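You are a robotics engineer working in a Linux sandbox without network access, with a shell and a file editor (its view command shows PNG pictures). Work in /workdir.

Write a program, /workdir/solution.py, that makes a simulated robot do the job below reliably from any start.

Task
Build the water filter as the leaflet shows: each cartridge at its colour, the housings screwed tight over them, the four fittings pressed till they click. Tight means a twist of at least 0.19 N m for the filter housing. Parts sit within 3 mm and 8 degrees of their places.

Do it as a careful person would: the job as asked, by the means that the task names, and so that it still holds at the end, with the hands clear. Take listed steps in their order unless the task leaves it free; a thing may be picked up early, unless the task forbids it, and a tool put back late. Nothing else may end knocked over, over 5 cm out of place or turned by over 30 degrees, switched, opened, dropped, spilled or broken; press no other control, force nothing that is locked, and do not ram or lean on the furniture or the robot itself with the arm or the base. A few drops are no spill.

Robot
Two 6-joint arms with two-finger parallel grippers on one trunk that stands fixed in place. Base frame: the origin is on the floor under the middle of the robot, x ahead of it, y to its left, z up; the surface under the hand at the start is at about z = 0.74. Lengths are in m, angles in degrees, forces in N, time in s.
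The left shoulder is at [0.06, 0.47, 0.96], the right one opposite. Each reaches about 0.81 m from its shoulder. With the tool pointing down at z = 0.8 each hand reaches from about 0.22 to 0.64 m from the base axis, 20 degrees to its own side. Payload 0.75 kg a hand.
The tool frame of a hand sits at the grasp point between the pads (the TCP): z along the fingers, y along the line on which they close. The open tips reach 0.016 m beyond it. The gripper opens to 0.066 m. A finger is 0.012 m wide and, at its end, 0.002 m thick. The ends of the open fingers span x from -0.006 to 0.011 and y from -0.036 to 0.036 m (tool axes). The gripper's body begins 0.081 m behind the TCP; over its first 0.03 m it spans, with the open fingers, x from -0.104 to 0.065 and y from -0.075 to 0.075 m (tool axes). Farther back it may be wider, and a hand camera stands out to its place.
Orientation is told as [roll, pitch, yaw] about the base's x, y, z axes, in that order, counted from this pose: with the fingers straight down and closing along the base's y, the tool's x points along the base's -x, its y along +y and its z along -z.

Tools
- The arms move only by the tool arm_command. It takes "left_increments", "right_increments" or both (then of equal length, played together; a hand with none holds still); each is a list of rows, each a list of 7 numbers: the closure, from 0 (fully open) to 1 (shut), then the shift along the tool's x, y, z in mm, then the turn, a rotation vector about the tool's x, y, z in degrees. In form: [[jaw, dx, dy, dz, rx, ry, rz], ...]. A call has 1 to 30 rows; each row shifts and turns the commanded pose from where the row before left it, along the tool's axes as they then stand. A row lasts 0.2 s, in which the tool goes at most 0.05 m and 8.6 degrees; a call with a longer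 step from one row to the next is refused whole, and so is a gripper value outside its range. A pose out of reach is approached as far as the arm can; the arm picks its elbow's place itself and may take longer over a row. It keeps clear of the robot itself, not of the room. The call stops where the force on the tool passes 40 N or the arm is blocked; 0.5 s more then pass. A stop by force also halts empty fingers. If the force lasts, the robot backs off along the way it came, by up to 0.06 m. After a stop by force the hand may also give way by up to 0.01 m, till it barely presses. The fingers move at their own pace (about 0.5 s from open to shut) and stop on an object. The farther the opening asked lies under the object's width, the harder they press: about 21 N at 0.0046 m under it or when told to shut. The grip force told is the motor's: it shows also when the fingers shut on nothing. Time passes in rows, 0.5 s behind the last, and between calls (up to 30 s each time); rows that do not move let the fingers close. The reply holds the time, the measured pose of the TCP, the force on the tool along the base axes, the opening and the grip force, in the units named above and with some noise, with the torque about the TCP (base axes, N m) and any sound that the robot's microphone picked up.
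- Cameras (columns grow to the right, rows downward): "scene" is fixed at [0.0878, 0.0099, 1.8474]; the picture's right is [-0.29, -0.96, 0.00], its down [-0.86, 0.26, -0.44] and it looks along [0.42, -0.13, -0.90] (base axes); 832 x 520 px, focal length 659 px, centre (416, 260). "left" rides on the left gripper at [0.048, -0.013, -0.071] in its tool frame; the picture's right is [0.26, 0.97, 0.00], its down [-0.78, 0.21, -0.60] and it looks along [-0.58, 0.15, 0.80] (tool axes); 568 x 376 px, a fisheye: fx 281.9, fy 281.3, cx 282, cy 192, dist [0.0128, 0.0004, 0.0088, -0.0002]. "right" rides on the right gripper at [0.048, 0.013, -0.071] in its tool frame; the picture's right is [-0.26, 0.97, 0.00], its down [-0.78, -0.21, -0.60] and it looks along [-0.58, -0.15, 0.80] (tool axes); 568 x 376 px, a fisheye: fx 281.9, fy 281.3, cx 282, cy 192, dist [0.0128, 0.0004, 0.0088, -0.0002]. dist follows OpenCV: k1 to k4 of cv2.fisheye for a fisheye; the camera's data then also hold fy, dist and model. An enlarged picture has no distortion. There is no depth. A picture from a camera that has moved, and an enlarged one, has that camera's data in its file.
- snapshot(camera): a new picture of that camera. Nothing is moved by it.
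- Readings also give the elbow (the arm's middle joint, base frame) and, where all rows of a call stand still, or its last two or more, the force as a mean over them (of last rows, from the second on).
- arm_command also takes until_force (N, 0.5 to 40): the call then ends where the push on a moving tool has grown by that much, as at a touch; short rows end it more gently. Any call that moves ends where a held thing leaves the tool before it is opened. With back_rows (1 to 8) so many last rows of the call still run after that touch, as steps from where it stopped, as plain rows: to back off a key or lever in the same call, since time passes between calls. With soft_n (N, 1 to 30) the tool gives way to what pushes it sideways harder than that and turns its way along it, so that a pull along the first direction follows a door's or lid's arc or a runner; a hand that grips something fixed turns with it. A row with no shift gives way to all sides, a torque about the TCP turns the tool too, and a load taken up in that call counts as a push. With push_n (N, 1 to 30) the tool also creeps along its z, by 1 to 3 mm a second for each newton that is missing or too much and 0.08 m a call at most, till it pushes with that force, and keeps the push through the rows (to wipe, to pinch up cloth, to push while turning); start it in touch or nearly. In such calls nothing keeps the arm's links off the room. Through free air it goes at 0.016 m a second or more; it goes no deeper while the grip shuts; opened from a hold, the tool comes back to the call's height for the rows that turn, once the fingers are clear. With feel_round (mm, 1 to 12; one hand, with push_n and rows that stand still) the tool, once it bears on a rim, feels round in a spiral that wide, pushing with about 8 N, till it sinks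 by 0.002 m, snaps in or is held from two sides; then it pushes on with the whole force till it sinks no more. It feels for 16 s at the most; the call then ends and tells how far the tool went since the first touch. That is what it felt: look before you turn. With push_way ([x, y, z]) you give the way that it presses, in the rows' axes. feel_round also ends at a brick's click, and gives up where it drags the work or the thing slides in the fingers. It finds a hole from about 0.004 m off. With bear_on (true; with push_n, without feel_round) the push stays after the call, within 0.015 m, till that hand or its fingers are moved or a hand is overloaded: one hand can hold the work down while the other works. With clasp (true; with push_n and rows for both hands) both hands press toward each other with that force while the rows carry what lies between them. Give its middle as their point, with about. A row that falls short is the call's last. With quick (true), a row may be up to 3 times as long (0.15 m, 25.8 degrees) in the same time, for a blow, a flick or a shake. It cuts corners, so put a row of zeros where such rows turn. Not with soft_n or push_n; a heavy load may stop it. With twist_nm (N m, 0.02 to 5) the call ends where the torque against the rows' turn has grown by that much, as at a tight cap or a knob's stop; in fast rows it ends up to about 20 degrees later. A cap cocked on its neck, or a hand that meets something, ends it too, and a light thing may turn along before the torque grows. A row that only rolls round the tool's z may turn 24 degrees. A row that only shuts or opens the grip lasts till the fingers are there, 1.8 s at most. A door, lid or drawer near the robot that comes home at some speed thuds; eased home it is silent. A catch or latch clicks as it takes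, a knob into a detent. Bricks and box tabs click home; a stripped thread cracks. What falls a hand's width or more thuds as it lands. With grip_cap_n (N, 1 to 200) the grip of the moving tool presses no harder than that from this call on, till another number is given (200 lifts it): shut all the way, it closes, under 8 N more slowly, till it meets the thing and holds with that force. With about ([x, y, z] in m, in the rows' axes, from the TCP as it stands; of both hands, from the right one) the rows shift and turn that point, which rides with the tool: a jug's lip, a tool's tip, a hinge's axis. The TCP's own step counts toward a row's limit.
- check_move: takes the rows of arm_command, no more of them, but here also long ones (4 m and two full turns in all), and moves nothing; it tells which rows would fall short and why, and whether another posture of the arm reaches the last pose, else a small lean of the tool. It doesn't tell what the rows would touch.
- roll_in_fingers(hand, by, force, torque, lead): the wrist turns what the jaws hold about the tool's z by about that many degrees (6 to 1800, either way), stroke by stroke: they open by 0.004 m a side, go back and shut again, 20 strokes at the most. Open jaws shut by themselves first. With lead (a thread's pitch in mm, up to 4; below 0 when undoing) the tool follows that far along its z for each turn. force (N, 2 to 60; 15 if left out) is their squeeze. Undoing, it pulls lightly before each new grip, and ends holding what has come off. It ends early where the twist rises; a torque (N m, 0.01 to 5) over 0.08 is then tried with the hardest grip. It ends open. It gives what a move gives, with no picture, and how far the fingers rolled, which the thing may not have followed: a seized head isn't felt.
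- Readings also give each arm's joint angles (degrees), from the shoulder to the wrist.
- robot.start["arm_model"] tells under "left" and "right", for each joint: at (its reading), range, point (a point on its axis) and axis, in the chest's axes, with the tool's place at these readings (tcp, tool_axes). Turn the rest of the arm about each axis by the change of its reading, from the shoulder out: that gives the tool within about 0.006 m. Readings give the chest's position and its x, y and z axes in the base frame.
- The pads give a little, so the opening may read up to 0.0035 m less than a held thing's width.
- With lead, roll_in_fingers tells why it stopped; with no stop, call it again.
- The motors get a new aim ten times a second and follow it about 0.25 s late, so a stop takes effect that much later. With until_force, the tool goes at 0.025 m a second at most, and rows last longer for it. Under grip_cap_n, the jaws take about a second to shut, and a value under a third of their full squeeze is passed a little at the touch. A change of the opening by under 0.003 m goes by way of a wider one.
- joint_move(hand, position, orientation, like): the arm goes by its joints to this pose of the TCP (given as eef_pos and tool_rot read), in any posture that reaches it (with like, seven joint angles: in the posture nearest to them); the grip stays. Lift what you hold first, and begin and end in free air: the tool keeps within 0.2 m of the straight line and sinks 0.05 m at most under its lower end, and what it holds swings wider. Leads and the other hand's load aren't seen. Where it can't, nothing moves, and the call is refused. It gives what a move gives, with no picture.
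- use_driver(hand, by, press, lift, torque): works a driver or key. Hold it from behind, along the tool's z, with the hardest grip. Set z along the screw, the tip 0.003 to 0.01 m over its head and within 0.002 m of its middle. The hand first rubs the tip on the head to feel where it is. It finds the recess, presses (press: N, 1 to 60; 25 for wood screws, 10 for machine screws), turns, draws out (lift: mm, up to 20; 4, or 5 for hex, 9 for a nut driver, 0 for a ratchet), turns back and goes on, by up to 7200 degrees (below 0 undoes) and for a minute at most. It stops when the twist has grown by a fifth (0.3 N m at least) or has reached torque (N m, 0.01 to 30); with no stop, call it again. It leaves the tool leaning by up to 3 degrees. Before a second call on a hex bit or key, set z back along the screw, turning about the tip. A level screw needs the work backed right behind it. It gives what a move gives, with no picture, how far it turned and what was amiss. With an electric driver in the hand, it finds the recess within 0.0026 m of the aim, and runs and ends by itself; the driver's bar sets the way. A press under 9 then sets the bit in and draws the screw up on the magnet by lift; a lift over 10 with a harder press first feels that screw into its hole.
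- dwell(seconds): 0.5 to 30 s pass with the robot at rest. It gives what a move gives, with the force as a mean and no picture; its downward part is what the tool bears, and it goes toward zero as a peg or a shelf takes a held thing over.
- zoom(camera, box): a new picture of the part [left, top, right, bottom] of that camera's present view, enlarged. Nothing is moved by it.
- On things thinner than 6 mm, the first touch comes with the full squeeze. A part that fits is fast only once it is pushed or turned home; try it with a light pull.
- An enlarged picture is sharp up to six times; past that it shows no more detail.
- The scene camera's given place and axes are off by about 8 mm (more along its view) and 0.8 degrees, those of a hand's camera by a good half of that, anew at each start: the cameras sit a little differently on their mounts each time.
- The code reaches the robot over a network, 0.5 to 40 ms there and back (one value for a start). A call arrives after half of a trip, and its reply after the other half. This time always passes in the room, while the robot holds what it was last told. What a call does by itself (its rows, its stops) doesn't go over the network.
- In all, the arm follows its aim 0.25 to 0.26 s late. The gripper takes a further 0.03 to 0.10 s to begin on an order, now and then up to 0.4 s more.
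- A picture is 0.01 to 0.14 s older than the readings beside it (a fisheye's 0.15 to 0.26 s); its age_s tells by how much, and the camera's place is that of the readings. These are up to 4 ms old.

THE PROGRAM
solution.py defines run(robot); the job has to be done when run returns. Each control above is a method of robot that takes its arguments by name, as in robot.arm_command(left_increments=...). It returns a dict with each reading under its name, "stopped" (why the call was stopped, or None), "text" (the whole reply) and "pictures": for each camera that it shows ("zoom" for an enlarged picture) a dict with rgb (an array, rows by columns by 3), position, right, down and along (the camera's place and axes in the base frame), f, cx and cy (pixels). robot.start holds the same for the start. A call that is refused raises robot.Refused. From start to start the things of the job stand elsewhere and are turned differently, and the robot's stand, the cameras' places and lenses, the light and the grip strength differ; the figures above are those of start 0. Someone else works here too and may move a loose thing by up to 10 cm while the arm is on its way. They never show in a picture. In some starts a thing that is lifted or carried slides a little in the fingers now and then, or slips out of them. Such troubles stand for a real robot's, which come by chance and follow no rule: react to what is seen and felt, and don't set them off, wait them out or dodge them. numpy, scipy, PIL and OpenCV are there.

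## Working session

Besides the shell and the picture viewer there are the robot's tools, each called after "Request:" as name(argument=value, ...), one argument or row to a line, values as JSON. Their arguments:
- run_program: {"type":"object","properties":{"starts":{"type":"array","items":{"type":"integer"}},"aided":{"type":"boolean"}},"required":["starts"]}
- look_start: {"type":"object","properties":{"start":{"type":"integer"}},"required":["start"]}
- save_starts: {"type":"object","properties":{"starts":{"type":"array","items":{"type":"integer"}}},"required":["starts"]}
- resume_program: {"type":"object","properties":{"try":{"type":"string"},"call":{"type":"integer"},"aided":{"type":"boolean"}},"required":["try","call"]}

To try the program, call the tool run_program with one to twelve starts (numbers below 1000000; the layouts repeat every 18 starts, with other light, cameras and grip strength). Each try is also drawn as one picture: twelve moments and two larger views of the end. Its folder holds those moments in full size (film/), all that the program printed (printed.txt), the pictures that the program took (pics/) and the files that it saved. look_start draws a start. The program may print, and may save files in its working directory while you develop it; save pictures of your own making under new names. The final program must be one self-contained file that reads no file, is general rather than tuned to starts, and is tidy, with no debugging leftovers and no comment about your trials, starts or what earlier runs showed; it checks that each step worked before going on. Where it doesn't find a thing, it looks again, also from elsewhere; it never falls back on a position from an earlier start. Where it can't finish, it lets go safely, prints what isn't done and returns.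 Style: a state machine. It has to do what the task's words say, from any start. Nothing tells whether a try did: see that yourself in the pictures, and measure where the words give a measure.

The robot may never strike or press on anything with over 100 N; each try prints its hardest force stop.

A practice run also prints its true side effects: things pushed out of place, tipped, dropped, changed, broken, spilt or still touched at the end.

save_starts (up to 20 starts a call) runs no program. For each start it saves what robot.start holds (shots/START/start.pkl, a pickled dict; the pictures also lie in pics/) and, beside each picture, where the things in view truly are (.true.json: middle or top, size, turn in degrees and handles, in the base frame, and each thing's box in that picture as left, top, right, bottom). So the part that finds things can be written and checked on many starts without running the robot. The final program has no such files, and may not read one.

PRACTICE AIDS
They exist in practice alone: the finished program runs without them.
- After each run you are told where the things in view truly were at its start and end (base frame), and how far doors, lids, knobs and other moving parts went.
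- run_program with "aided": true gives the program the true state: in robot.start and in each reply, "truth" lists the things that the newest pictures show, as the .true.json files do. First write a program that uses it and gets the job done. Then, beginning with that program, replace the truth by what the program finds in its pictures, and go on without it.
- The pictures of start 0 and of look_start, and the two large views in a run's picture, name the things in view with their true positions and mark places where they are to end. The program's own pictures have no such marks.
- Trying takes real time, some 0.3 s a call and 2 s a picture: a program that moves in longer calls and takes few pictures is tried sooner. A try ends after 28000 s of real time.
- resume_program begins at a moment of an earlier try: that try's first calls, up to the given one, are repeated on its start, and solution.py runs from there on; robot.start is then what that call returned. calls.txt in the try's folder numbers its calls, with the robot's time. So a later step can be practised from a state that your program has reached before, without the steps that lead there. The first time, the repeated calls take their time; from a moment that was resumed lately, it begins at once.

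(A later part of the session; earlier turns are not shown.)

```bash
cd /workdir; ls; ls dev | head -100; wc -l src/*
```

```text
build.py
dev
mont.py
mz.py
pics
runs
shots
solution.py
src
start0
__pycache__
all.sh
c0.lab
cal.pkl
cal0.lab
ck.py
colours.py
core.py
crops.py
data.py
dbg.py
diag.py
e30.py
ed.py
exp1.py
fake.py
fit_base.py
fit_board.py
fit_cal.py
fit_finger.py
fit_fric.py
fit_k.py
fit_kin.py
fit_kin2.py
fit_parts.py
grip0.lab
h0.lab
k1.lab
k2.lab
kin.py
lab.py
log.txt
plan.py
replay.py
s1.lab
shapefit.py
show.sh
src_020
src_022
src_023
src_024
t1.py
t10.py
t11.py
t12.py
t13.py
t14.py
t2.py
t20.py
t21.py
t22.py
t23.py
t24.py
t25.py
t26.py
t27.py
t28.py
t29.py
t3.py
t30.py
t31.py
t32.py
t33.py
t34.py
t35.py
t36.py
t37.py
t4.py
t5.py
t6.py
t7.py
t8.py
t9.py
top.py
tr.py
w0.pkl
w1.pkl
w10.pkl
w11.pkl
w12.pkl
w13.pkl
w14.pkl
w15.pkl
w16.pkl
w17.pkl
w2.pkl
w3.pkl
w4.pkl
w5.pkl
w6.pkl
w7.pkl
w8.pkl
w9.pkl
   137 src/a_geometry.py
   131 src/b_shape.py
   253 src/c_vision.py
   121 src/d_parts.py
    94 src/e_belief.py
   285 src/f_arm.py
   420 src/g_world.py
   482 src/h_plan.py
   149 src/h_slide.py
   405 src/i_skills.py
   368 src/j_job.py
  2845 total
```

```bash
cd /workdir; diff -r dev/src_024 src | head -400
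```

```text
diff -r dev/src_024/g_world.py src/g_world.py
110,114c110,115
<         """Where the foot of such a part is when it stands in a hole of the board's blocks or of the base."""
<         if kind not in (STOPPER, ELBOW, SPOUT):
<             return np.zeros((0, 3))
<         holes = np.array([(*place, 0) for place in (INLET, VENT, OUTLET)])
<         return np.vstack([apply(self.board.pose, np.array(HOLDERS) * MM), apply(self.base.pose, holes * MM)]) - UP * 12 * MM
---
>         """The things in whose holes or on whose posts such a part may stand, and where its foot then is."""
>         holes = [(self.board, (x, y, z - 12)) for x, y, z in HOLDERS] + [(self.base, (*hole, -12)) for hole in (INLET, VENT, OUTLET)]
>         posts = [(self.base, (*boss, 9.7)) for boss in BOSSES]
>         sockets = holes if kind in (STOPPER, ELBOW, SPOUT) else posts if kind in (SEDIMENT, CARBON, FINE, HOUSING) else []
>         feet = [apply(support.pose, np.array(place) * MM) for support, place in sockets]
>         return [support for support, _ in sockets], np.reshape(feet, (-1, 3))
134,135c135,137
<         """Takes in that a loose part stands in a hole, or rests on what is under it."""
<         misses = norm((self.sockets(thing.kind) - thing.pose[:3, 3]) * (1, 1, 0.4))
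---
>         """Takes in that a loose part stands in a socket, or rests on what is under it."""
>         supports, feet = self.sockets(thing.kind)
>         misses = norm((feet - thing.pose[:3, 3]) * (1, 1, 0.4))
137c139
<             support = self.board if misses.argmin() < len(HOLDERS) else self.base
---
>             support = supports[misses.argmin()]
139c141
<                 foot, socket = thing.pose[:3, 3], self.sockets(thing.kind)[misses.argmin()]
---
>                 foot, socket = thing.pose[:3, 3], self.sockets(thing.kind)[1][misses.argmin()]
353c355
<         places = self.sockets(kind) + UP * thing.pivot[2]
---
>         places = self.sockets(kind)[1] + UP * thing.pivot[2]
377a380,384
>     def covered(self, kind, pose):
>         """The cartridges on the base that such a part at this pose would stand over."""
>         return [part for part in self.parts if kind is HOUSING and part.kind.bore and part.parent is self.base
>                 and norm(part.pose[:3, 3] - pose[:3, 3]) < 0.01]
> 
380,381c387,388
<         return thing not in self.parts or all(other.distance(core).min() > -6 * MM * (other is self.base)
<                                               for other in self.known(thing, self.board, self.leaflet))
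---
>         others = self.known(thing, self.board, self.leaflet, *self.covered(thing.kind, pose))
>         return thing not in self.parts or all(other.distance(core).min() > -6 * MM * (other is self.base) for other in others)
384c391,393
<         return not kind.colour or self.has_colour(view, kind, apply(pose, np.outer(kind.probes, UP) * MM)).mean() > 0.5
---
>         if not kind.colour or self.covered(kind, pose):
>             return True
>         return self.has_colour(view, kind, apply(pose, np.outer(kind.probes, UP) * MM)).mean() > 0.5
diff -r dev/src_024/i_skills.py src/i_skills.py
223c223,224
<             leg.arm.push(-UP * force, leg.thing.pose[:3, 3], rows=2)
---
>             if force == 5 or self.height_over(leg) > min(before, leg.stop.depth) - 2.5 * MM:
>                 leg.arm.push(-UP * force, leg.thing.pose[:3, 3], rows=2)
231a233
>         lag = (9 if thing.kind is HOUSING else 3) * MM      # so far the hand may trail with nothing in its way
235c237
<                 if stop.depth and self.height_over(leg) > max(height + 3 * MM, 5 * MM):
---
>                 if stop.depth and self.height_over(leg) > max(height + lag, 5 * MM):
238a241
>                     aside = unit(aside) * min(norm(aside), 4.5 * MM)
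325,330c328,330
<     def turn(self, stroke, loose):
<         """One stroke, brisk for this angle and then by feel.  Returns the angle and whether the twist ended it.
< 
<         A leaning hand feels less well, and looks now and then whether the base turns along.
<         """
<         arm, torque, firm = stroke.arm, 0.0, False
---
>     def clasp(self, stroke):
>         """Shuts the fingers where a stroke can begin; returns whether they have the housing."""
>         arm = stroke.arm
340,341c340,348
<             raise Setback("the fingers missed the housing")
<         begin = stroke.at
---
>             return False
>         return True
> 
>     def turn(self, stroke, loose):
>         """One stroke, brisk for this angle and then by feel.  Returns the angle and whether the twist ended it.
> 
>         A leaning hand feels less well, and looks now and then whether the base turns along.
>         """
>         arm, begin, torque, firm = stroke.arm, stroke.at, 0.0, False
diff -r dev/src_024/j_job.py src/j_job.py
19a20,24
>     def undo(self):
>         """Its part counts as a loose one again."""
>         self.thing.pass_to(None)
>         self.thing, self.turned, self.firm, self.proofs, self.done = None, 0.0, False, 0, False
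> 
121a127,128
>         if world.base.known and self.efforts:
>             self.check_seated()
134a142,147
>         for step, part in self.intruders(due)[:1]:
>             if part.kind is not step.kind:
>                 if self.aside(part, [], np.zeros(3)):
>                     return self.pick
>                 raise Setback(f"the {part.kind.name} is in the way")
>             choices = [(step, part)]
145a159,163
>     def intruders(self, steps):
>         """The loose parts that take up the places of these steps, each with its step."""
>         return [(step, part) for step in steps for part in self.loose() if part.known
>                 and step.kind.shape.distance(apply(inverse(self.world.base.pose @ step.seat.pose), part.points)).min() < 2 * MM]
> 
241,242c259
<             step.thing = None
<             part.pass_to(None)
---
>             step.undo()
253c270
<         turned = not step.kind.round and abs(heading(miss[:3, 0])) > 6.5 * DEG
---
>         turned = not step.kind.round and abs(heading(miss[:3, 0])) > 5.5 * DEG
256a274,286
>     def check_seated(self):
>         """Checks that the fittings and the bare cartridges still sit in their places; one that doesn't is done again."""
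>         world, skills = self.world, self.skills
>         covered = [step.seat.place for step in self.steps if step.kind is HOUSING and step.thing is not None]
>         steps = [step for step in self.steps if step.done and step.seat.place not in covered]
>         view = world.close_up(np.vstack([world.base.points] + [step.thing.points for step in steps])) if steps else None
>         for step in steps:
>             if world.is_there(view, step.thing) is False:
>                 arm = skills.aim_camera(step.thing.middle, 0.13 + step.thing.radius)
>                 if arm is not None and not self.sits_well(step, skills.see_seated(arm, step.thing)):
>                     step.undo()
>                     raise Setback(f"the {step.kind.name} has left its place")
> 
272a303,306
>         if not self.skills.clasp(self.stroke):
>             if not step.turned:
>                 step.undo()
>             raise Setback("the fingers missed the housing")
285,286c319
<             step.thing.pass_to(None)
<             step.thing, step.turned, step.firm, step.proofs = None, 0.0, False, 0
---
>             step.undo()
296,297c329,330
<         """Checks that the fittings still sit in their places; one that doesn't is done again."""
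<         world, skills = self.world, self.skills
---
>         """A last look at the work, with the hands out of the way."""
>         world = self.world
299,312c332,336
<             skills.park(arm)
<         if self.due() or self.inspections == 2:
<             return self.tidy
<         self.inspections += 1
<         view = world.close_up(np.vstack([step.thing.points for step in self.steps]))
<         skills.find_again(view, world.base)
<         for step in self.steps:
<             if step.kind in FITTING_SEATS and world.is_there(view, step.thing) is False:
<                 arm = skills.aim_camera(step.thing.middle, 0.13 + step.thing.radius)
<                 seen = None if arm is None else skills.see_seated(arm, step.thing)
<                 if not self.sits_well(step, seen):
<                     step.thing.pass_to(None)
<                     step.thing, step.done = None, False
<                     raise Setback(f"the {step.kind.name} has left its place")
---
>             self.skills.park(arm)
>         if not self.due() and self.inspections < 2:
>             self.inspections += 1
>             self.skills.find_again(world.close_up(np.vstack([step.thing.points for step in self.steps])), world.base)
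>             self.check_seated()
```

```bash
cd /workdir; cat src/g_world.py
```

```text
# ------------------------------------------------------------------------------------- world

STANDING, UPSIDE_DOWN = np.eye(3), rot_x(np.pi)
LYING, LYING_OVER = rot_x(np.pi / 2), rot_x(-np.pi / 2)
UNSEEN = Shape().box((200, -800, 740), (950, 500, 880))       # where things may stand
TRUNK = Shape().box((-200, -620, 500), (195, 620, 838))


@dataclass(eq=False)
class Kind:
    name: str
    shape: Shape
    middle: tuple               # a point near its centre, in millimetres
    rests: tuple                # the ways in which it can rest on a level surface, and their odds
    round: bool = True
    colour: tuple = None        # the usual colour as View.colours gives it, and the tolerance
    probes: tuple = ()          # heights on its axis where it shows this colour
    bore: float = 0.0           # a radius that passes its bore, in millimetres
    roughness: float = 0.15     # how far its edges may lie from the model's, in millimetres
    support: float = 0.5        # how much of its outline a picture must bear out


def cartridge_kind(name, colour, tolerance):
    return Kind(name, cartridge_shape(), (0, 0, 45.6), ((STANDING, 0), (LYING, -0.08)),
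                colour=(colour, tolerance), probes=(15, 35, 55, 75), bore=13.5)


FINGERS = Kind("fingers", finger_bodies(0), (0, 0, 0), ())
BASE = Kind("filter base", base_shape(), (0, 0, 0), ((STANDING, 0),), False)
BOARD = Kind("board", board_shape(), (0, 0, 0), ((STANDING, 0),), False, roughness=0.5, support=0.45)
LEAFLET = Kind("leaflet", leaflet_shape(), (0, 70, 132), ((STANDING, 0),), False, roughness=3.0, support=0.35)
SEDIMENT = cartridge_kind("sediment cartridge", (-0.3, 0.07, -0.2), (0.5, 0.09, 0.16))
CARBON = cartridge_kind("carbon cartridge", (-1.55, 0, 0), (0.85, 0.18, 0.25))
FINE = cartridge_kind("fine cartridge", (-1.0, -0.4, 0.5), (0.8, 0.25, 0.25))
HOUSING = Kind("housing", housing_shape(), (0, 0, 55.5), ((STANDING, 0), (LYING, -0.03), (UPSIDE_DOWN, -0.2)),
               colour=((-0.75, -0.17, 0.07), (0.5, 0.15, 0.17)), probes=(45, 60, 75, 90), support=0.45)
STOPPER = Kind("vent stopper", stopper_shape(), (0, 0, 19), ((STANDING, 0), (LYING, -0.08), (UPSIDE_DOWN, -0.15)),
               colour=((-1.0, 0.85, -0.1), (0.9, 0.35, 0.4)), probes=(18, 22, 26), roughness=0.3, support=0.55)
KNOB = Kind("tap knob", knob_shape(), (0, 0, 9.5), ((STANDING, 0), (LYING, -0.2)),
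            colour=((-1.4, 0, 0), (0.85, 0.18, 0.25)), probes=(5, 10, 15), roughness=0.3, support=0.6)
ELBOW = Kind("inlet elbow", elbow_shape(), (4, 0, 24), ((LYING, 0), (LYING_OVER, 0), (UPSIDE_DOWN, -0.25)), False,
             colour=((-0.8, 0.01, 0), (0.7, 0.13, 0.2)), probes=(16, 24, 32), roughness=0.3, support=0.6)
SPOUT = Kind("spout", spout_shape(), (15, 0, 55), ((rot_x(1.67), 0), (rot_x(-1.67), 0)), False,
             roughness=0.5, support=0.5)


class Thing(Body):
    """A thing in the room.  Its parent is the arm that holds it or the base that it sits in."""

    def __init__(self, belief, kind, parent=None):
        super().__init__(belief, np.eye(4), spread(0), parent, np.array(kind.middle) * MM)
        self.kind, self.shape, self.known = kind, kind.shape, False
        self.radius = norm(self.shape.points - self.pivot).max()

    @property
    def points(self):
        return apply(self.pose, self.shape.points)

    def distance(self, points):
        return self.shape.distance(apply(inverse(self.pose), points))


@dataclass
class Lead:
    """A place where a picture may show a thing."""
    view: View
    rest: np.ndarray        # the pose in which the thing would rest there
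    doubt: np.ndarray
    match: Match
    odds: float

    @property
    def merit(self):
        return self.match.merit + self.odds


class World:
    """What is known of the room, and how pictures add to it."""

    AREA = np.array([(0.2, -0.75), (0.95, 0.45)])

    def __init__(self, robot):
        self.robot, self.belief = robot, Belief()
        self.arms = [Arm(robot, self.belief, side) for side in ("right", "left")]
        self.lens = robot.start["pictures"]["scene"]
        self.camera = Camera(self.belief, camera_pose(self.lens), spread(8 * MM, 12 * MM, 0.8 * DEG))
        kinds = BOARD, BASE, LEAFLET, FINE, CARBON, SEDIMENT, HOUSING, HOUSING, HOUSING, STOPPER, KNOB, ELBOW, SPOUT
        self.things = [Thing(self.belief, kind) for kind in kinds]
        self.board, self.base, self.leaflet, *self.parts = self.things
        self.fingers = {arm: Thing(self.belief, FINGERS, arm) for arm in self.arms}
        self.clothes = Shape()
        self.mirages = []       # kinds and places that the scene camera showed and a hand camera did not

    def known(self, *left_out):
        return [thing for thing in self.things if thing.known and thing not in left_out]

    def level(self, points):
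        """The height of the table, the board, its blocks or the base under each point."""
        height = np.full(points.shape[:-1], TABLE)
        for thing, top in ((self.board, TABLE + BOARD_THICKNESS), (self.base, TABLE + BOARD_THICKNESS + BASE_HEIGHT)):
            local = apply(inverse(thing.pose), points)
            for corners in thing.shape.points[:8 * len(thing.shape.hulls) * thing.known].reshape(-1, 8, 3):
                low, high = corners.min(0), corners.max(0)
                height[np.all((local[..., :2] > low[:2]) & (local[..., :2] < high[:2]), -1)] = top + high[2]
        return height

    def sockets(self, kind):
        """The things in whose holes or on whose posts such a part may stand, and where its foot then is."""
        holes = [(self.board, (x, y, z - 12)) for x, y, z in HOLDERS] + [(self.base, (*hole, -12)) for hole in (INLET, VENT, OUTLET)]
        posts = [(self.base, (*boss, 9.7)) for boss in BOSSES]
        sockets = holes if kind in (STOPPER, ELBOW, SPOUT) else posts if kind in (SEDIMENT, CARBON, FINE, HOUSING) else []
        feet = [apply(support.pose, np.array(place) * MM) for support, place in sockets]
        return [support for support, _ in sockets], np.reshape(feet, (-1, 3))

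    def riders(self):
        """The board and what rests on it."""
        loose = [thing for thing in self.known(self.board, self.leaflet) if thing.parent is None]
        return [self.board] + [thing for thing in loose if self.level(thing.middle[None])[0] > TABLE]

    @contextmanager
    def supposing(self, move):
        """Within this, the board and what rests on it are taken to be shifted by so much."""
        places = [(thing, thing.local) for thing in self.riders()]
        for thing, place in places:
            thing.local = shift(move) @ place
        try:
            yield
        finally:
            for thing, place in places:
                thing.local = place

    def ground(self, thing):
        """Takes in that a loose part stands in a socket, or rests on what is under it."""
        supports, feet = self.sockets(thing.kind)
        misses = norm((feet - thing.pose[:3, 3]) * (1, 1, 0.4))
        if thing.pose[2, 2] > 0.9 and np.any(misses < 6 * MM):
            support = supports[misses.argmin()]
            for axis, doubt in enumerate(np.array([1, 1, 1.5 if support is self.board else 4]) * MM):
                foot, socket = thing.pose[:3, 3], self.sockets(thing.kind)[1][misses.argmin()]
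                self.belief.observe((thing.jacobian(foot) - support.jacobian(foot))[axis], (socket - foot)[axis], doubt)
            return
        points = thing.points
        levels = self.level(points[:, None] + circle(UP, 4)[0] * 4 * MM)
        surely, perhaps = points[:, 2] - levels.min(1), points[:, 2] - levels.max(1)
        gaps = surely if surely.min() < 0 else perhaps
        if surely.min() < 0 or 0 < perhaps.min() < 8 * MM:
            self.belief.observe(thing.jacobian(points[gaps.argmin()])[2], -gaps.min(), 0.7 * MM)

    # -- pictures of the scene camera

    def scene_pixels(self, points):
        local = apply(inverse(self.camera.pose), points)
        return local[:, :2] / local[:, 2:] * self.lens["f"] + (self.lens["cx"], self.lens["cy"])

    def scene_zoom(self, corner, size):
        return self.robot.zoom(camera="scene", box=[*corner.tolist(), *(corner + size).tolist()])["pictures"]["zoom"]

    def close_up(self, points):
        """An enlarged picture from the scene camera that takes in these points."""
        whole, pixels = np.array(self.lens["rgb"].shape[1::-1]), self.scene_pixels(points)
        size = whole * np.clip(np.max((np.ptp(pixels, axis=0) + 12) / whole), 1 / 6, 1)
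        corner = np.clip((pixels.min(0) + pixels.max(0) - size) / 2, 0, whole - size)
        return View(self.scene_zoom(corner, size), self.camera)

    def overview(self):
        """The scene camera's whole view, pieced together at twice its size."""
        half = np.array(self.lens["rgb"].shape[1::-1]) / 2
        tiles = [[self.scene_zoom(half * (column, row), half) for column in (0, 1)] for row in (0, 1)]
        rgb = np.vstack([np.hstack([tile["rgb"] for tile in row]) for row in tiles])
        return View({**tiles[0][0], "rgb": rgb}, self.camera)

    # -- measuring

    def members(self, thing):
        """The shapes by which to fit a thing; while it is lost, what sits on it counts as well."""
        riders = [other for other in self.things if other.parent is thing and not thing.known]
        return [(thing.shape, np.eye(4))] + [(other.shape, other.local) for other in riders]

    def fitter(self, view, thing):
        view.pose = view.camera.pose
        hiders = [(other.shape, other.pose, -2.5 * MM if other is self.board else 1 * MM) for other in self.known(thing)
                  if (other.parent is not thing or thing.known) and (other is not self.board or thing in self.parts)]
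        for arm in self.arms:
            if arm.camera is view.camera:
                hiders.append((finger_bodies(arm.gap), arm.pose, 1 * MM))
            elif view.camera is self.camera:
                hiders.append((arm.shape(), np.eye(4), 0))
        return Fitter(view, self.members(thing), thing.pivot, hiders, thing.kind.roughness * MM)

    def expectation(self, view, thing):
        """How the thing's pose before the camera depends on the errors, and the covariance of that pose."""
        jacobian = thing.jacobian(thing.middle) - view.camera.jacobian(thing.middle)
        return jacobian, jacobian @ self.belief.covariance @ jacobian.T + spread(0.15 * MM, tilt=0.05 * DEG) ** 2

    def match(self, view, thing, fitter, effort, start=None):
        """Fits the thing near where it is believed to be.  None: the picture doesn't bear that out."""
        doubt = np.linalg.cholesky(self.expectation(view, thing)[1])
        match = fitter.fit(thing.pose, doubt, effort) if start is None else fitter.refine(start, thing.pose, doubt, (3, 2))
        return match if match.support > thing.kind.support and match.strain < 6.5 else None

    def take_in(self, view, thing, match):
        self.belief.update(*self.expectation(view, thing), twist_between(thing.pose, match.pose, thing.middle), match.information)
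        if thing in self.parts and thing.parent is None:
            self.ground(thing)

    def track(self, view, thing, doubts, fitter=None, effort=1):
        """Measures the thing, allowing for greater movement while that fits clearly better.

        Returns whether it was found; None if too little of it is in view.
        """
        fitter, kept = fitter or self.fitter(view, thing), self.belief.covariance.copy()
        if len(fitter.outline(thing.pose)[0]) < 20:
            return None
        best = None
        for number, doubt in enumerate(doubts):
            thing.loosen(doubt)
            match = self.match(view, thing, fitter, effort + number)
            self.belief.covariance = kept.copy()
            if best and (match is None or match.support < best[0].support + 0.08):
                break
            best = match and (match, doubt)
            if match and match.support > thing.kind.support + 0.3:
                break
        if best:
            thing.loosen(best[1])
            self.take_in(view, thing, best[0])
        return bool(best)

    def is_there(self, view, thing):
        """Whether the picture bears out the thing's place.  None: too little of it is in view."""
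        fitter = self.fitter(view, thing)
        whole = len(Fitter(view, fitter.members, thing.pivot).outline(thing.pose, border=None)[0])
        match = fitter.refine(thing.pose, thing.pose, spread(2 * MM, tilt=0.002 / thing.radius), (5, 3, 2))
        return None if match.count < max(0.6 * whole, 12) else match.support > 0.8 * thing.kind.support

    def refresh(self):
        """Forgets the places of things that the scene camera no longer shows there."""
        loose = [thing for thing in self.known(self.board, self.leaflet) if thing.parent is None]
        view = self.close_up(np.vstack([thing.points for thing in loose]))
        for thing in loose:
            if self.is_there(view, thing) is False and self.is_there(self.close_up(thing.points), thing) is False:
                thing.known = False

    def take_white(self, view):
        """Notes how this camera shows the white top of the base."""
        top = apply(self.base.pose, np.array([(x, -16, 0) for x in range(-120, 121, 10)]) * MM)
        pixels = view.project(top)
        x, y = pixels[view.contains(pixels)].astype(int).T
        if len(x) > 5:
            view.camera.white = np.percentile(view.rgb[y, x], 75, axis=0)

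    # -- finding

    def has_colour(self, view, kind, points):
        """Whether the picture has the kind's colour at each point, or round it where a bore may be in the way."""
        mean, tolerance = kind.colour
        ring = np.vstack([np.zeros(3), circle(view.pose[:3, 2], 6)[0] * kind.bore * MM])
        fits = np.all(np.abs(view.colours(view.project(points[:, None] + ring)) - mean) < tolerance, -1)
        return fits[:, 0] | (fits.sum(1) > 3)

    def places(self, view, thing, rest, step, near):
        """Where the thing's middle might be if it rests in this way."""
        kind = thing.kind
        low, high = self.AREA if near is None else (near[:2] - 0.13, near[:2] + 0.13)
        x, y = np.meshgrid(*(np.arange(a, b, step) for a, b in zip(low, high + (0.12 * (kind is LEAFLET), 0))))
        places = np.column_stack([x.ravel(), y.ravel(), 0 * x.ravel()])
        ground = {BASE: TABLE + BOARD_THICKNESS + BASE_HEIGHT - 26.5 * MM, BOARD: TABLE, LEAFLET: TABLE}
        foot = 0.45 * np.ptp(thing.shape.points[:, 1]) * np.vstack([np.eye(2, 3), -np.eye(2, 3)])
        level = ground[kind] if kind in ground else np.sort(self.level(places[:, None] + foot), 1)[:, 1:3].mean(1)
        places[:, 2] = level - ((thing.shape.points - thing.pivot) @ rest[2]).min()
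        places = places[view.contains(view.project(places)) & ((places - view.eye) @ view.pose[:3, 2] > 0.05)]
        if kind.colour:
            places = places[self.has_colour(view, kind, places)]
        if thing in self.parts and len(places):
            places = places[view.is_busy(places, min(thing.radius, 0.035)) & (self.clothes.distance(places) > -0.02)]
            for other in self.known(thing, self.board):
                if other.kind is not HOUSING:
                    back = inverse(other.pose)
                    places = places[~other.shape.hides(apply(back, view.eye), apply(back, places), -2 * MM)]
        return places

    def sweep(self, view, thing, rest, places, step):
        """Rough poses at which the thing's outline lies on edges of the picture, best first."""
        fitter, found = Fitter(view, self.members(thing), thing.pivot), []
        if thing.kind.round and abs(rest[2, 2]) > 0.99:
            mains, turns = [0.0], [0.0]
        else:
            mains = [-np.pi / 2] if thing.kind in (BOARD, LEAFLET) else np.arange(6) * np.pi / 3
            count = int(np.ceil(np.pi / 3 * thing.radius / (1.5 * step)))
            turns = (np.arange(count) - (count - 1) / 2) * np.pi / 3 / count
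        size = np.median(norm(places - view.eye)) * (0.2 if thing in self.parts and np.ptp(thing.shape.points @ rest[2]) < 0.06 else 0.11)
        cells = np.floor((places - places.min(0))[:, :2] / size) @ (1, 1000)
        for cell in np.unique(cells):
            group = places[cells == cell]
            centre = group[norm(group - group.mean(0)).argmin()]
            for main in mains:
                found += fitter.slide(frame(rot_z(main) @ rest, centre) @ shift(-thing.pivot), group, turns, step)
        return sorted(found, key=lambda entry: -entry[0])

    def rest_doubt(self, thing, pose, across, yaw):
        """The doubt about a thing that rests on something, given that about its place and turn."""
        if thing not in self.parts:
            return spread(across, *{BASE: (2 * MM, 0.7 * DEG), BOARD: (0.5 * MM, 0.1 * DEG), LEAFLET: (6 * MM, DEG)}[thing.kind], yaw)
        uneven = np.ptp(self.level(apply(pose, thing.pivot + 1.15 * (thing.shape.points - thing.pivot)))) > 0
        if abs(pose[2, 2]) < 0.99 or not thing.kind.round:
            return spread(across, (5 if uneven else 1.5) * MM, (10 if uneven else 6) * DEG, yaw)
        return spread(across, (5 if uneven else 1) * MM, (8 if uneven and thing.kind is KNOB else 0.7) * DEG, DEG)

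    def try_out(self, view, thing, rough, step, count, odds):
        """Fits the thing at the best few of the rough poses."""
        fitter, tried, leads, least = self.fitter(view, thing), [], [], 0.0
        for score, pose in rough[:120]:
            fresh = all(np.any(np.array(gap_between(pose, other)) > (2 * step, 0.5)) for other in tried)
            if len(tried) < count and score > least and fresh and self.has_room(thing, pose):
                tried, least = tried + [pose], max(least, 0.55 * score)
                doubt = self.rest_doubt(thing, pose, step, step / thing.radius)
                doubt += spread(0) if thing in self.parts else spread(0, 10 * MM, 0.7 * DEG, 0)
                match = fitter.fit(pose, doubt, 0.15, 1)
                hidden = 1 - match.count / max(len(Fitter(view, fitter.members, thing.pivot).outline(match.pose, border=None)[0]), 1)
                if match.count >= 12 and self.looks_like(view, thing.kind, match.pose):
                    leads.append(Lead(view, pose, doubt, match, odds - hidden ** 2 * (thing in self.parts)))
        return leads

    def look_closer(self, thing, lead, pictures):
        points = apply(lead.match.pose, thing.shape.points)
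        shown = [view for view in pictures if view.contains(view.project(points), 20).all()]
        pictures += [] if shown else [self.close_up(points)]
        view = shown[0] if shown else pictures[-1]
        match = self.fitter(view, thing).refine(lead.match.pose, lead.rest, lead.doubt, (8, 5, 3, 2))
        return Lead(view, lead.rest, lead.doubt, match, lead.odds)

    def propped(self, thing, lead):
        """Leads for a small part that leans on something, near another lead."""
        step, rough = 2 * MM, []
        grid = np.array([(x, y, 0) for x in range(-5, 6) for y in range(-5, 6)]) * step
        for tilt in np.arange(25, 130, 22) * DEG:
            for spin in [0.0] if thing.kind.round else np.arange(12) * np.pi / 6:
                rest = rot_x(tilt) @ rot_z(spin)
                middle = apply(lead.match.pose, thing.pivot)
                height = self.level(middle[None])[0] - ((thing.shape.points - thing.pivot) @ rest[2]).min()
                rough += self.sweep(lead.view, thing, rest, lead.view.on_level(lead.view.project(middle), height) + grid, step)[:3]
        return self.try_out(lead.view, thing, sorted(rough, key=lambda entry: -entry[0]), step, 5, -0.05)

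    def find(self, view, thing, near=None):
        """Looks for the thing all over the picture, or near a place."""
        thing.known, kind, leads = False, thing.kind, []
        step = 0.004 + 0.03 * thing.radius
        for number, (rest, odds) in enumerate(kind.rests):
            if (kind, number) not in view.sweeps:
                places = self.places(view, thing, rest, step, near)
                view.sweeps[kind, number] = self.sweep(view, thing, rest, places, step) if len(places) else []
            leads += self.try_out(view, thing, view.sweeps[kind, number], step, 3 if odds else 5, odds)
        places = self.sockets(kind)[1] + UP * thing.pivot[2]
        places = places[view.contains(view.project(places))]
        if len(places):
            places = (places[:, None] + circle(UP, 12)[0] * thing.pivot[0]).reshape(-1, 3)
            seated = self.try_out(view, thing, self.sweep(view, thing, STANDING, places, step), step, 2, 0.0)
            leads += [lead for lead in seated if lead.match.pose[2, 2] > np.cos(9 * DEG)]
        for lead in leads if view.camera is self.camera else []:
            middle = apply(lead.match.pose, thing.pivot)
            lead.odds -= 0.1 * sum(other is kind and norm(place - middle) < 0.012 for other, place in self.mirages)
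        leads.sort(key=lambda lead: -lead.merit)
        leads = [lead for lead in leads[:4] if lead.merit > max(0.6 * kind.support, 0.75 * leads[0].merit)]
        if view.camera is self.camera and thing in self.parts:
            pictures = []
            leads = sorted((self.look_closer(thing, lead, pictures) for lead in leads), key=lambda lead: -lead.merit)
        if leads and thing.radius < 0.03 and leads[0].merit < 0.76:
            leads += self.propped(thing, leads[0])
        best = max(leads, key=lambda lead: lead.merit, default=None)
        if best and best.merit > kind.support - 0.05:
            thing.put(best.rest, self.rest_doubt(thing, best.rest, 0.05, 0.2))
            match = self.match(best.view, thing, self.fitter(best.view, thing), 1, best.match.pose)
            if match and match.count >= 20:
                thing.known = True
                self.take_in(best.view, thing, match)
        return thing.known

    def covered(self, kind, pose):
        """The cartridges on the base that such a part at this pose would stand over."""
        return [part for part in self.parts if kind is HOUSING and part.kind.bore and part.parent is self.base
                and norm(part.pose[:3, 3] - pose[:3, 3]) < 0.01]

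    def has_room(self, thing, pose):
        core = apply(pose, thing.pivot + 0.6 * (thing.shape.points[::5] - thing.pivot))
        others = self.known(thing, self.board, self.leaflet, *self.covered(thing.kind, pose))
        return thing not in self.parts or all(other.distance(core).min() > -6 * MM * (other is self.base) for other in others)

    def looks_like(self, view, kind, pose):
        if not kind.colour or self.covered(kind, pose):
            return True
        return self.has_colour(view, kind, apply(pose, np.outer(kind.probes, UP) * MM)).mean() > 0.5

    def find_clothes(self, view):
        """Takes large patches of strong colour, and table beside the board that is out of view, for heaps of cloth."""
        cell = 0.005
        x, y = np.meshgrid(np.arange(0.1, 1.0, cell), np.arange(-0.95, 0.65, cell))
        ground = np.dstack([x, y, 0 * x + TABLE + 0.03])
        pixels, local = view.project(ground), np.abs(apply(inverse(self.board.pose), ground))
        beside = (np.abs(local[..., 0] - 0.44) < 0.115) & (local[..., 1] < 0.23) & self.board.known
        strong = np.where(view.contains(pixels), norm(view.colours(pixels)[..., 1:]) > 0.55, beside)
        strong = cv2.morphologyEx(np.uint8(strong), cv2.MORPH_CLOSE, np.ones((3, 3)))
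        strong = cv2.morphologyEx(strong, cv2.MORPH_OPEN, cv2.getStructuringElement(cv2.MORPH_ELLIPSE, (13, 13)))
        count, labels = cv2.connectedComponents(cv2.erode(strong, np.ones((5, 5))))
        self.clothes = Shape()
        for label in range(1, count):
            patch = ground[labels == label][:, :2]
            rim = patch[(patch @ circle(UP, 10)[0][:, :2].T).argmax(0)]
            crown = rim + (patch.mean(0) - rim) * np.minimum(0.05 / norm(patch.mean(0) - rim), 0.5)[:, None]
            corners = [(*xy, z) for ring, z in ((rim, TABLE), (rim, TABLE + 0.03), (crown, TABLE + 0.085)) for xy in ring]
            self.clothes.hull(np.array(corners) / MM)

    def survey(self):
        """Looks with the scene camera for everything whose place isn't known."""
        view = self.overview()
        for thing in self.things:
            if not thing.known and self.find(view, thing) and thing is self.base:
                self.take_white(view)
                self.find_clothes(view)
```

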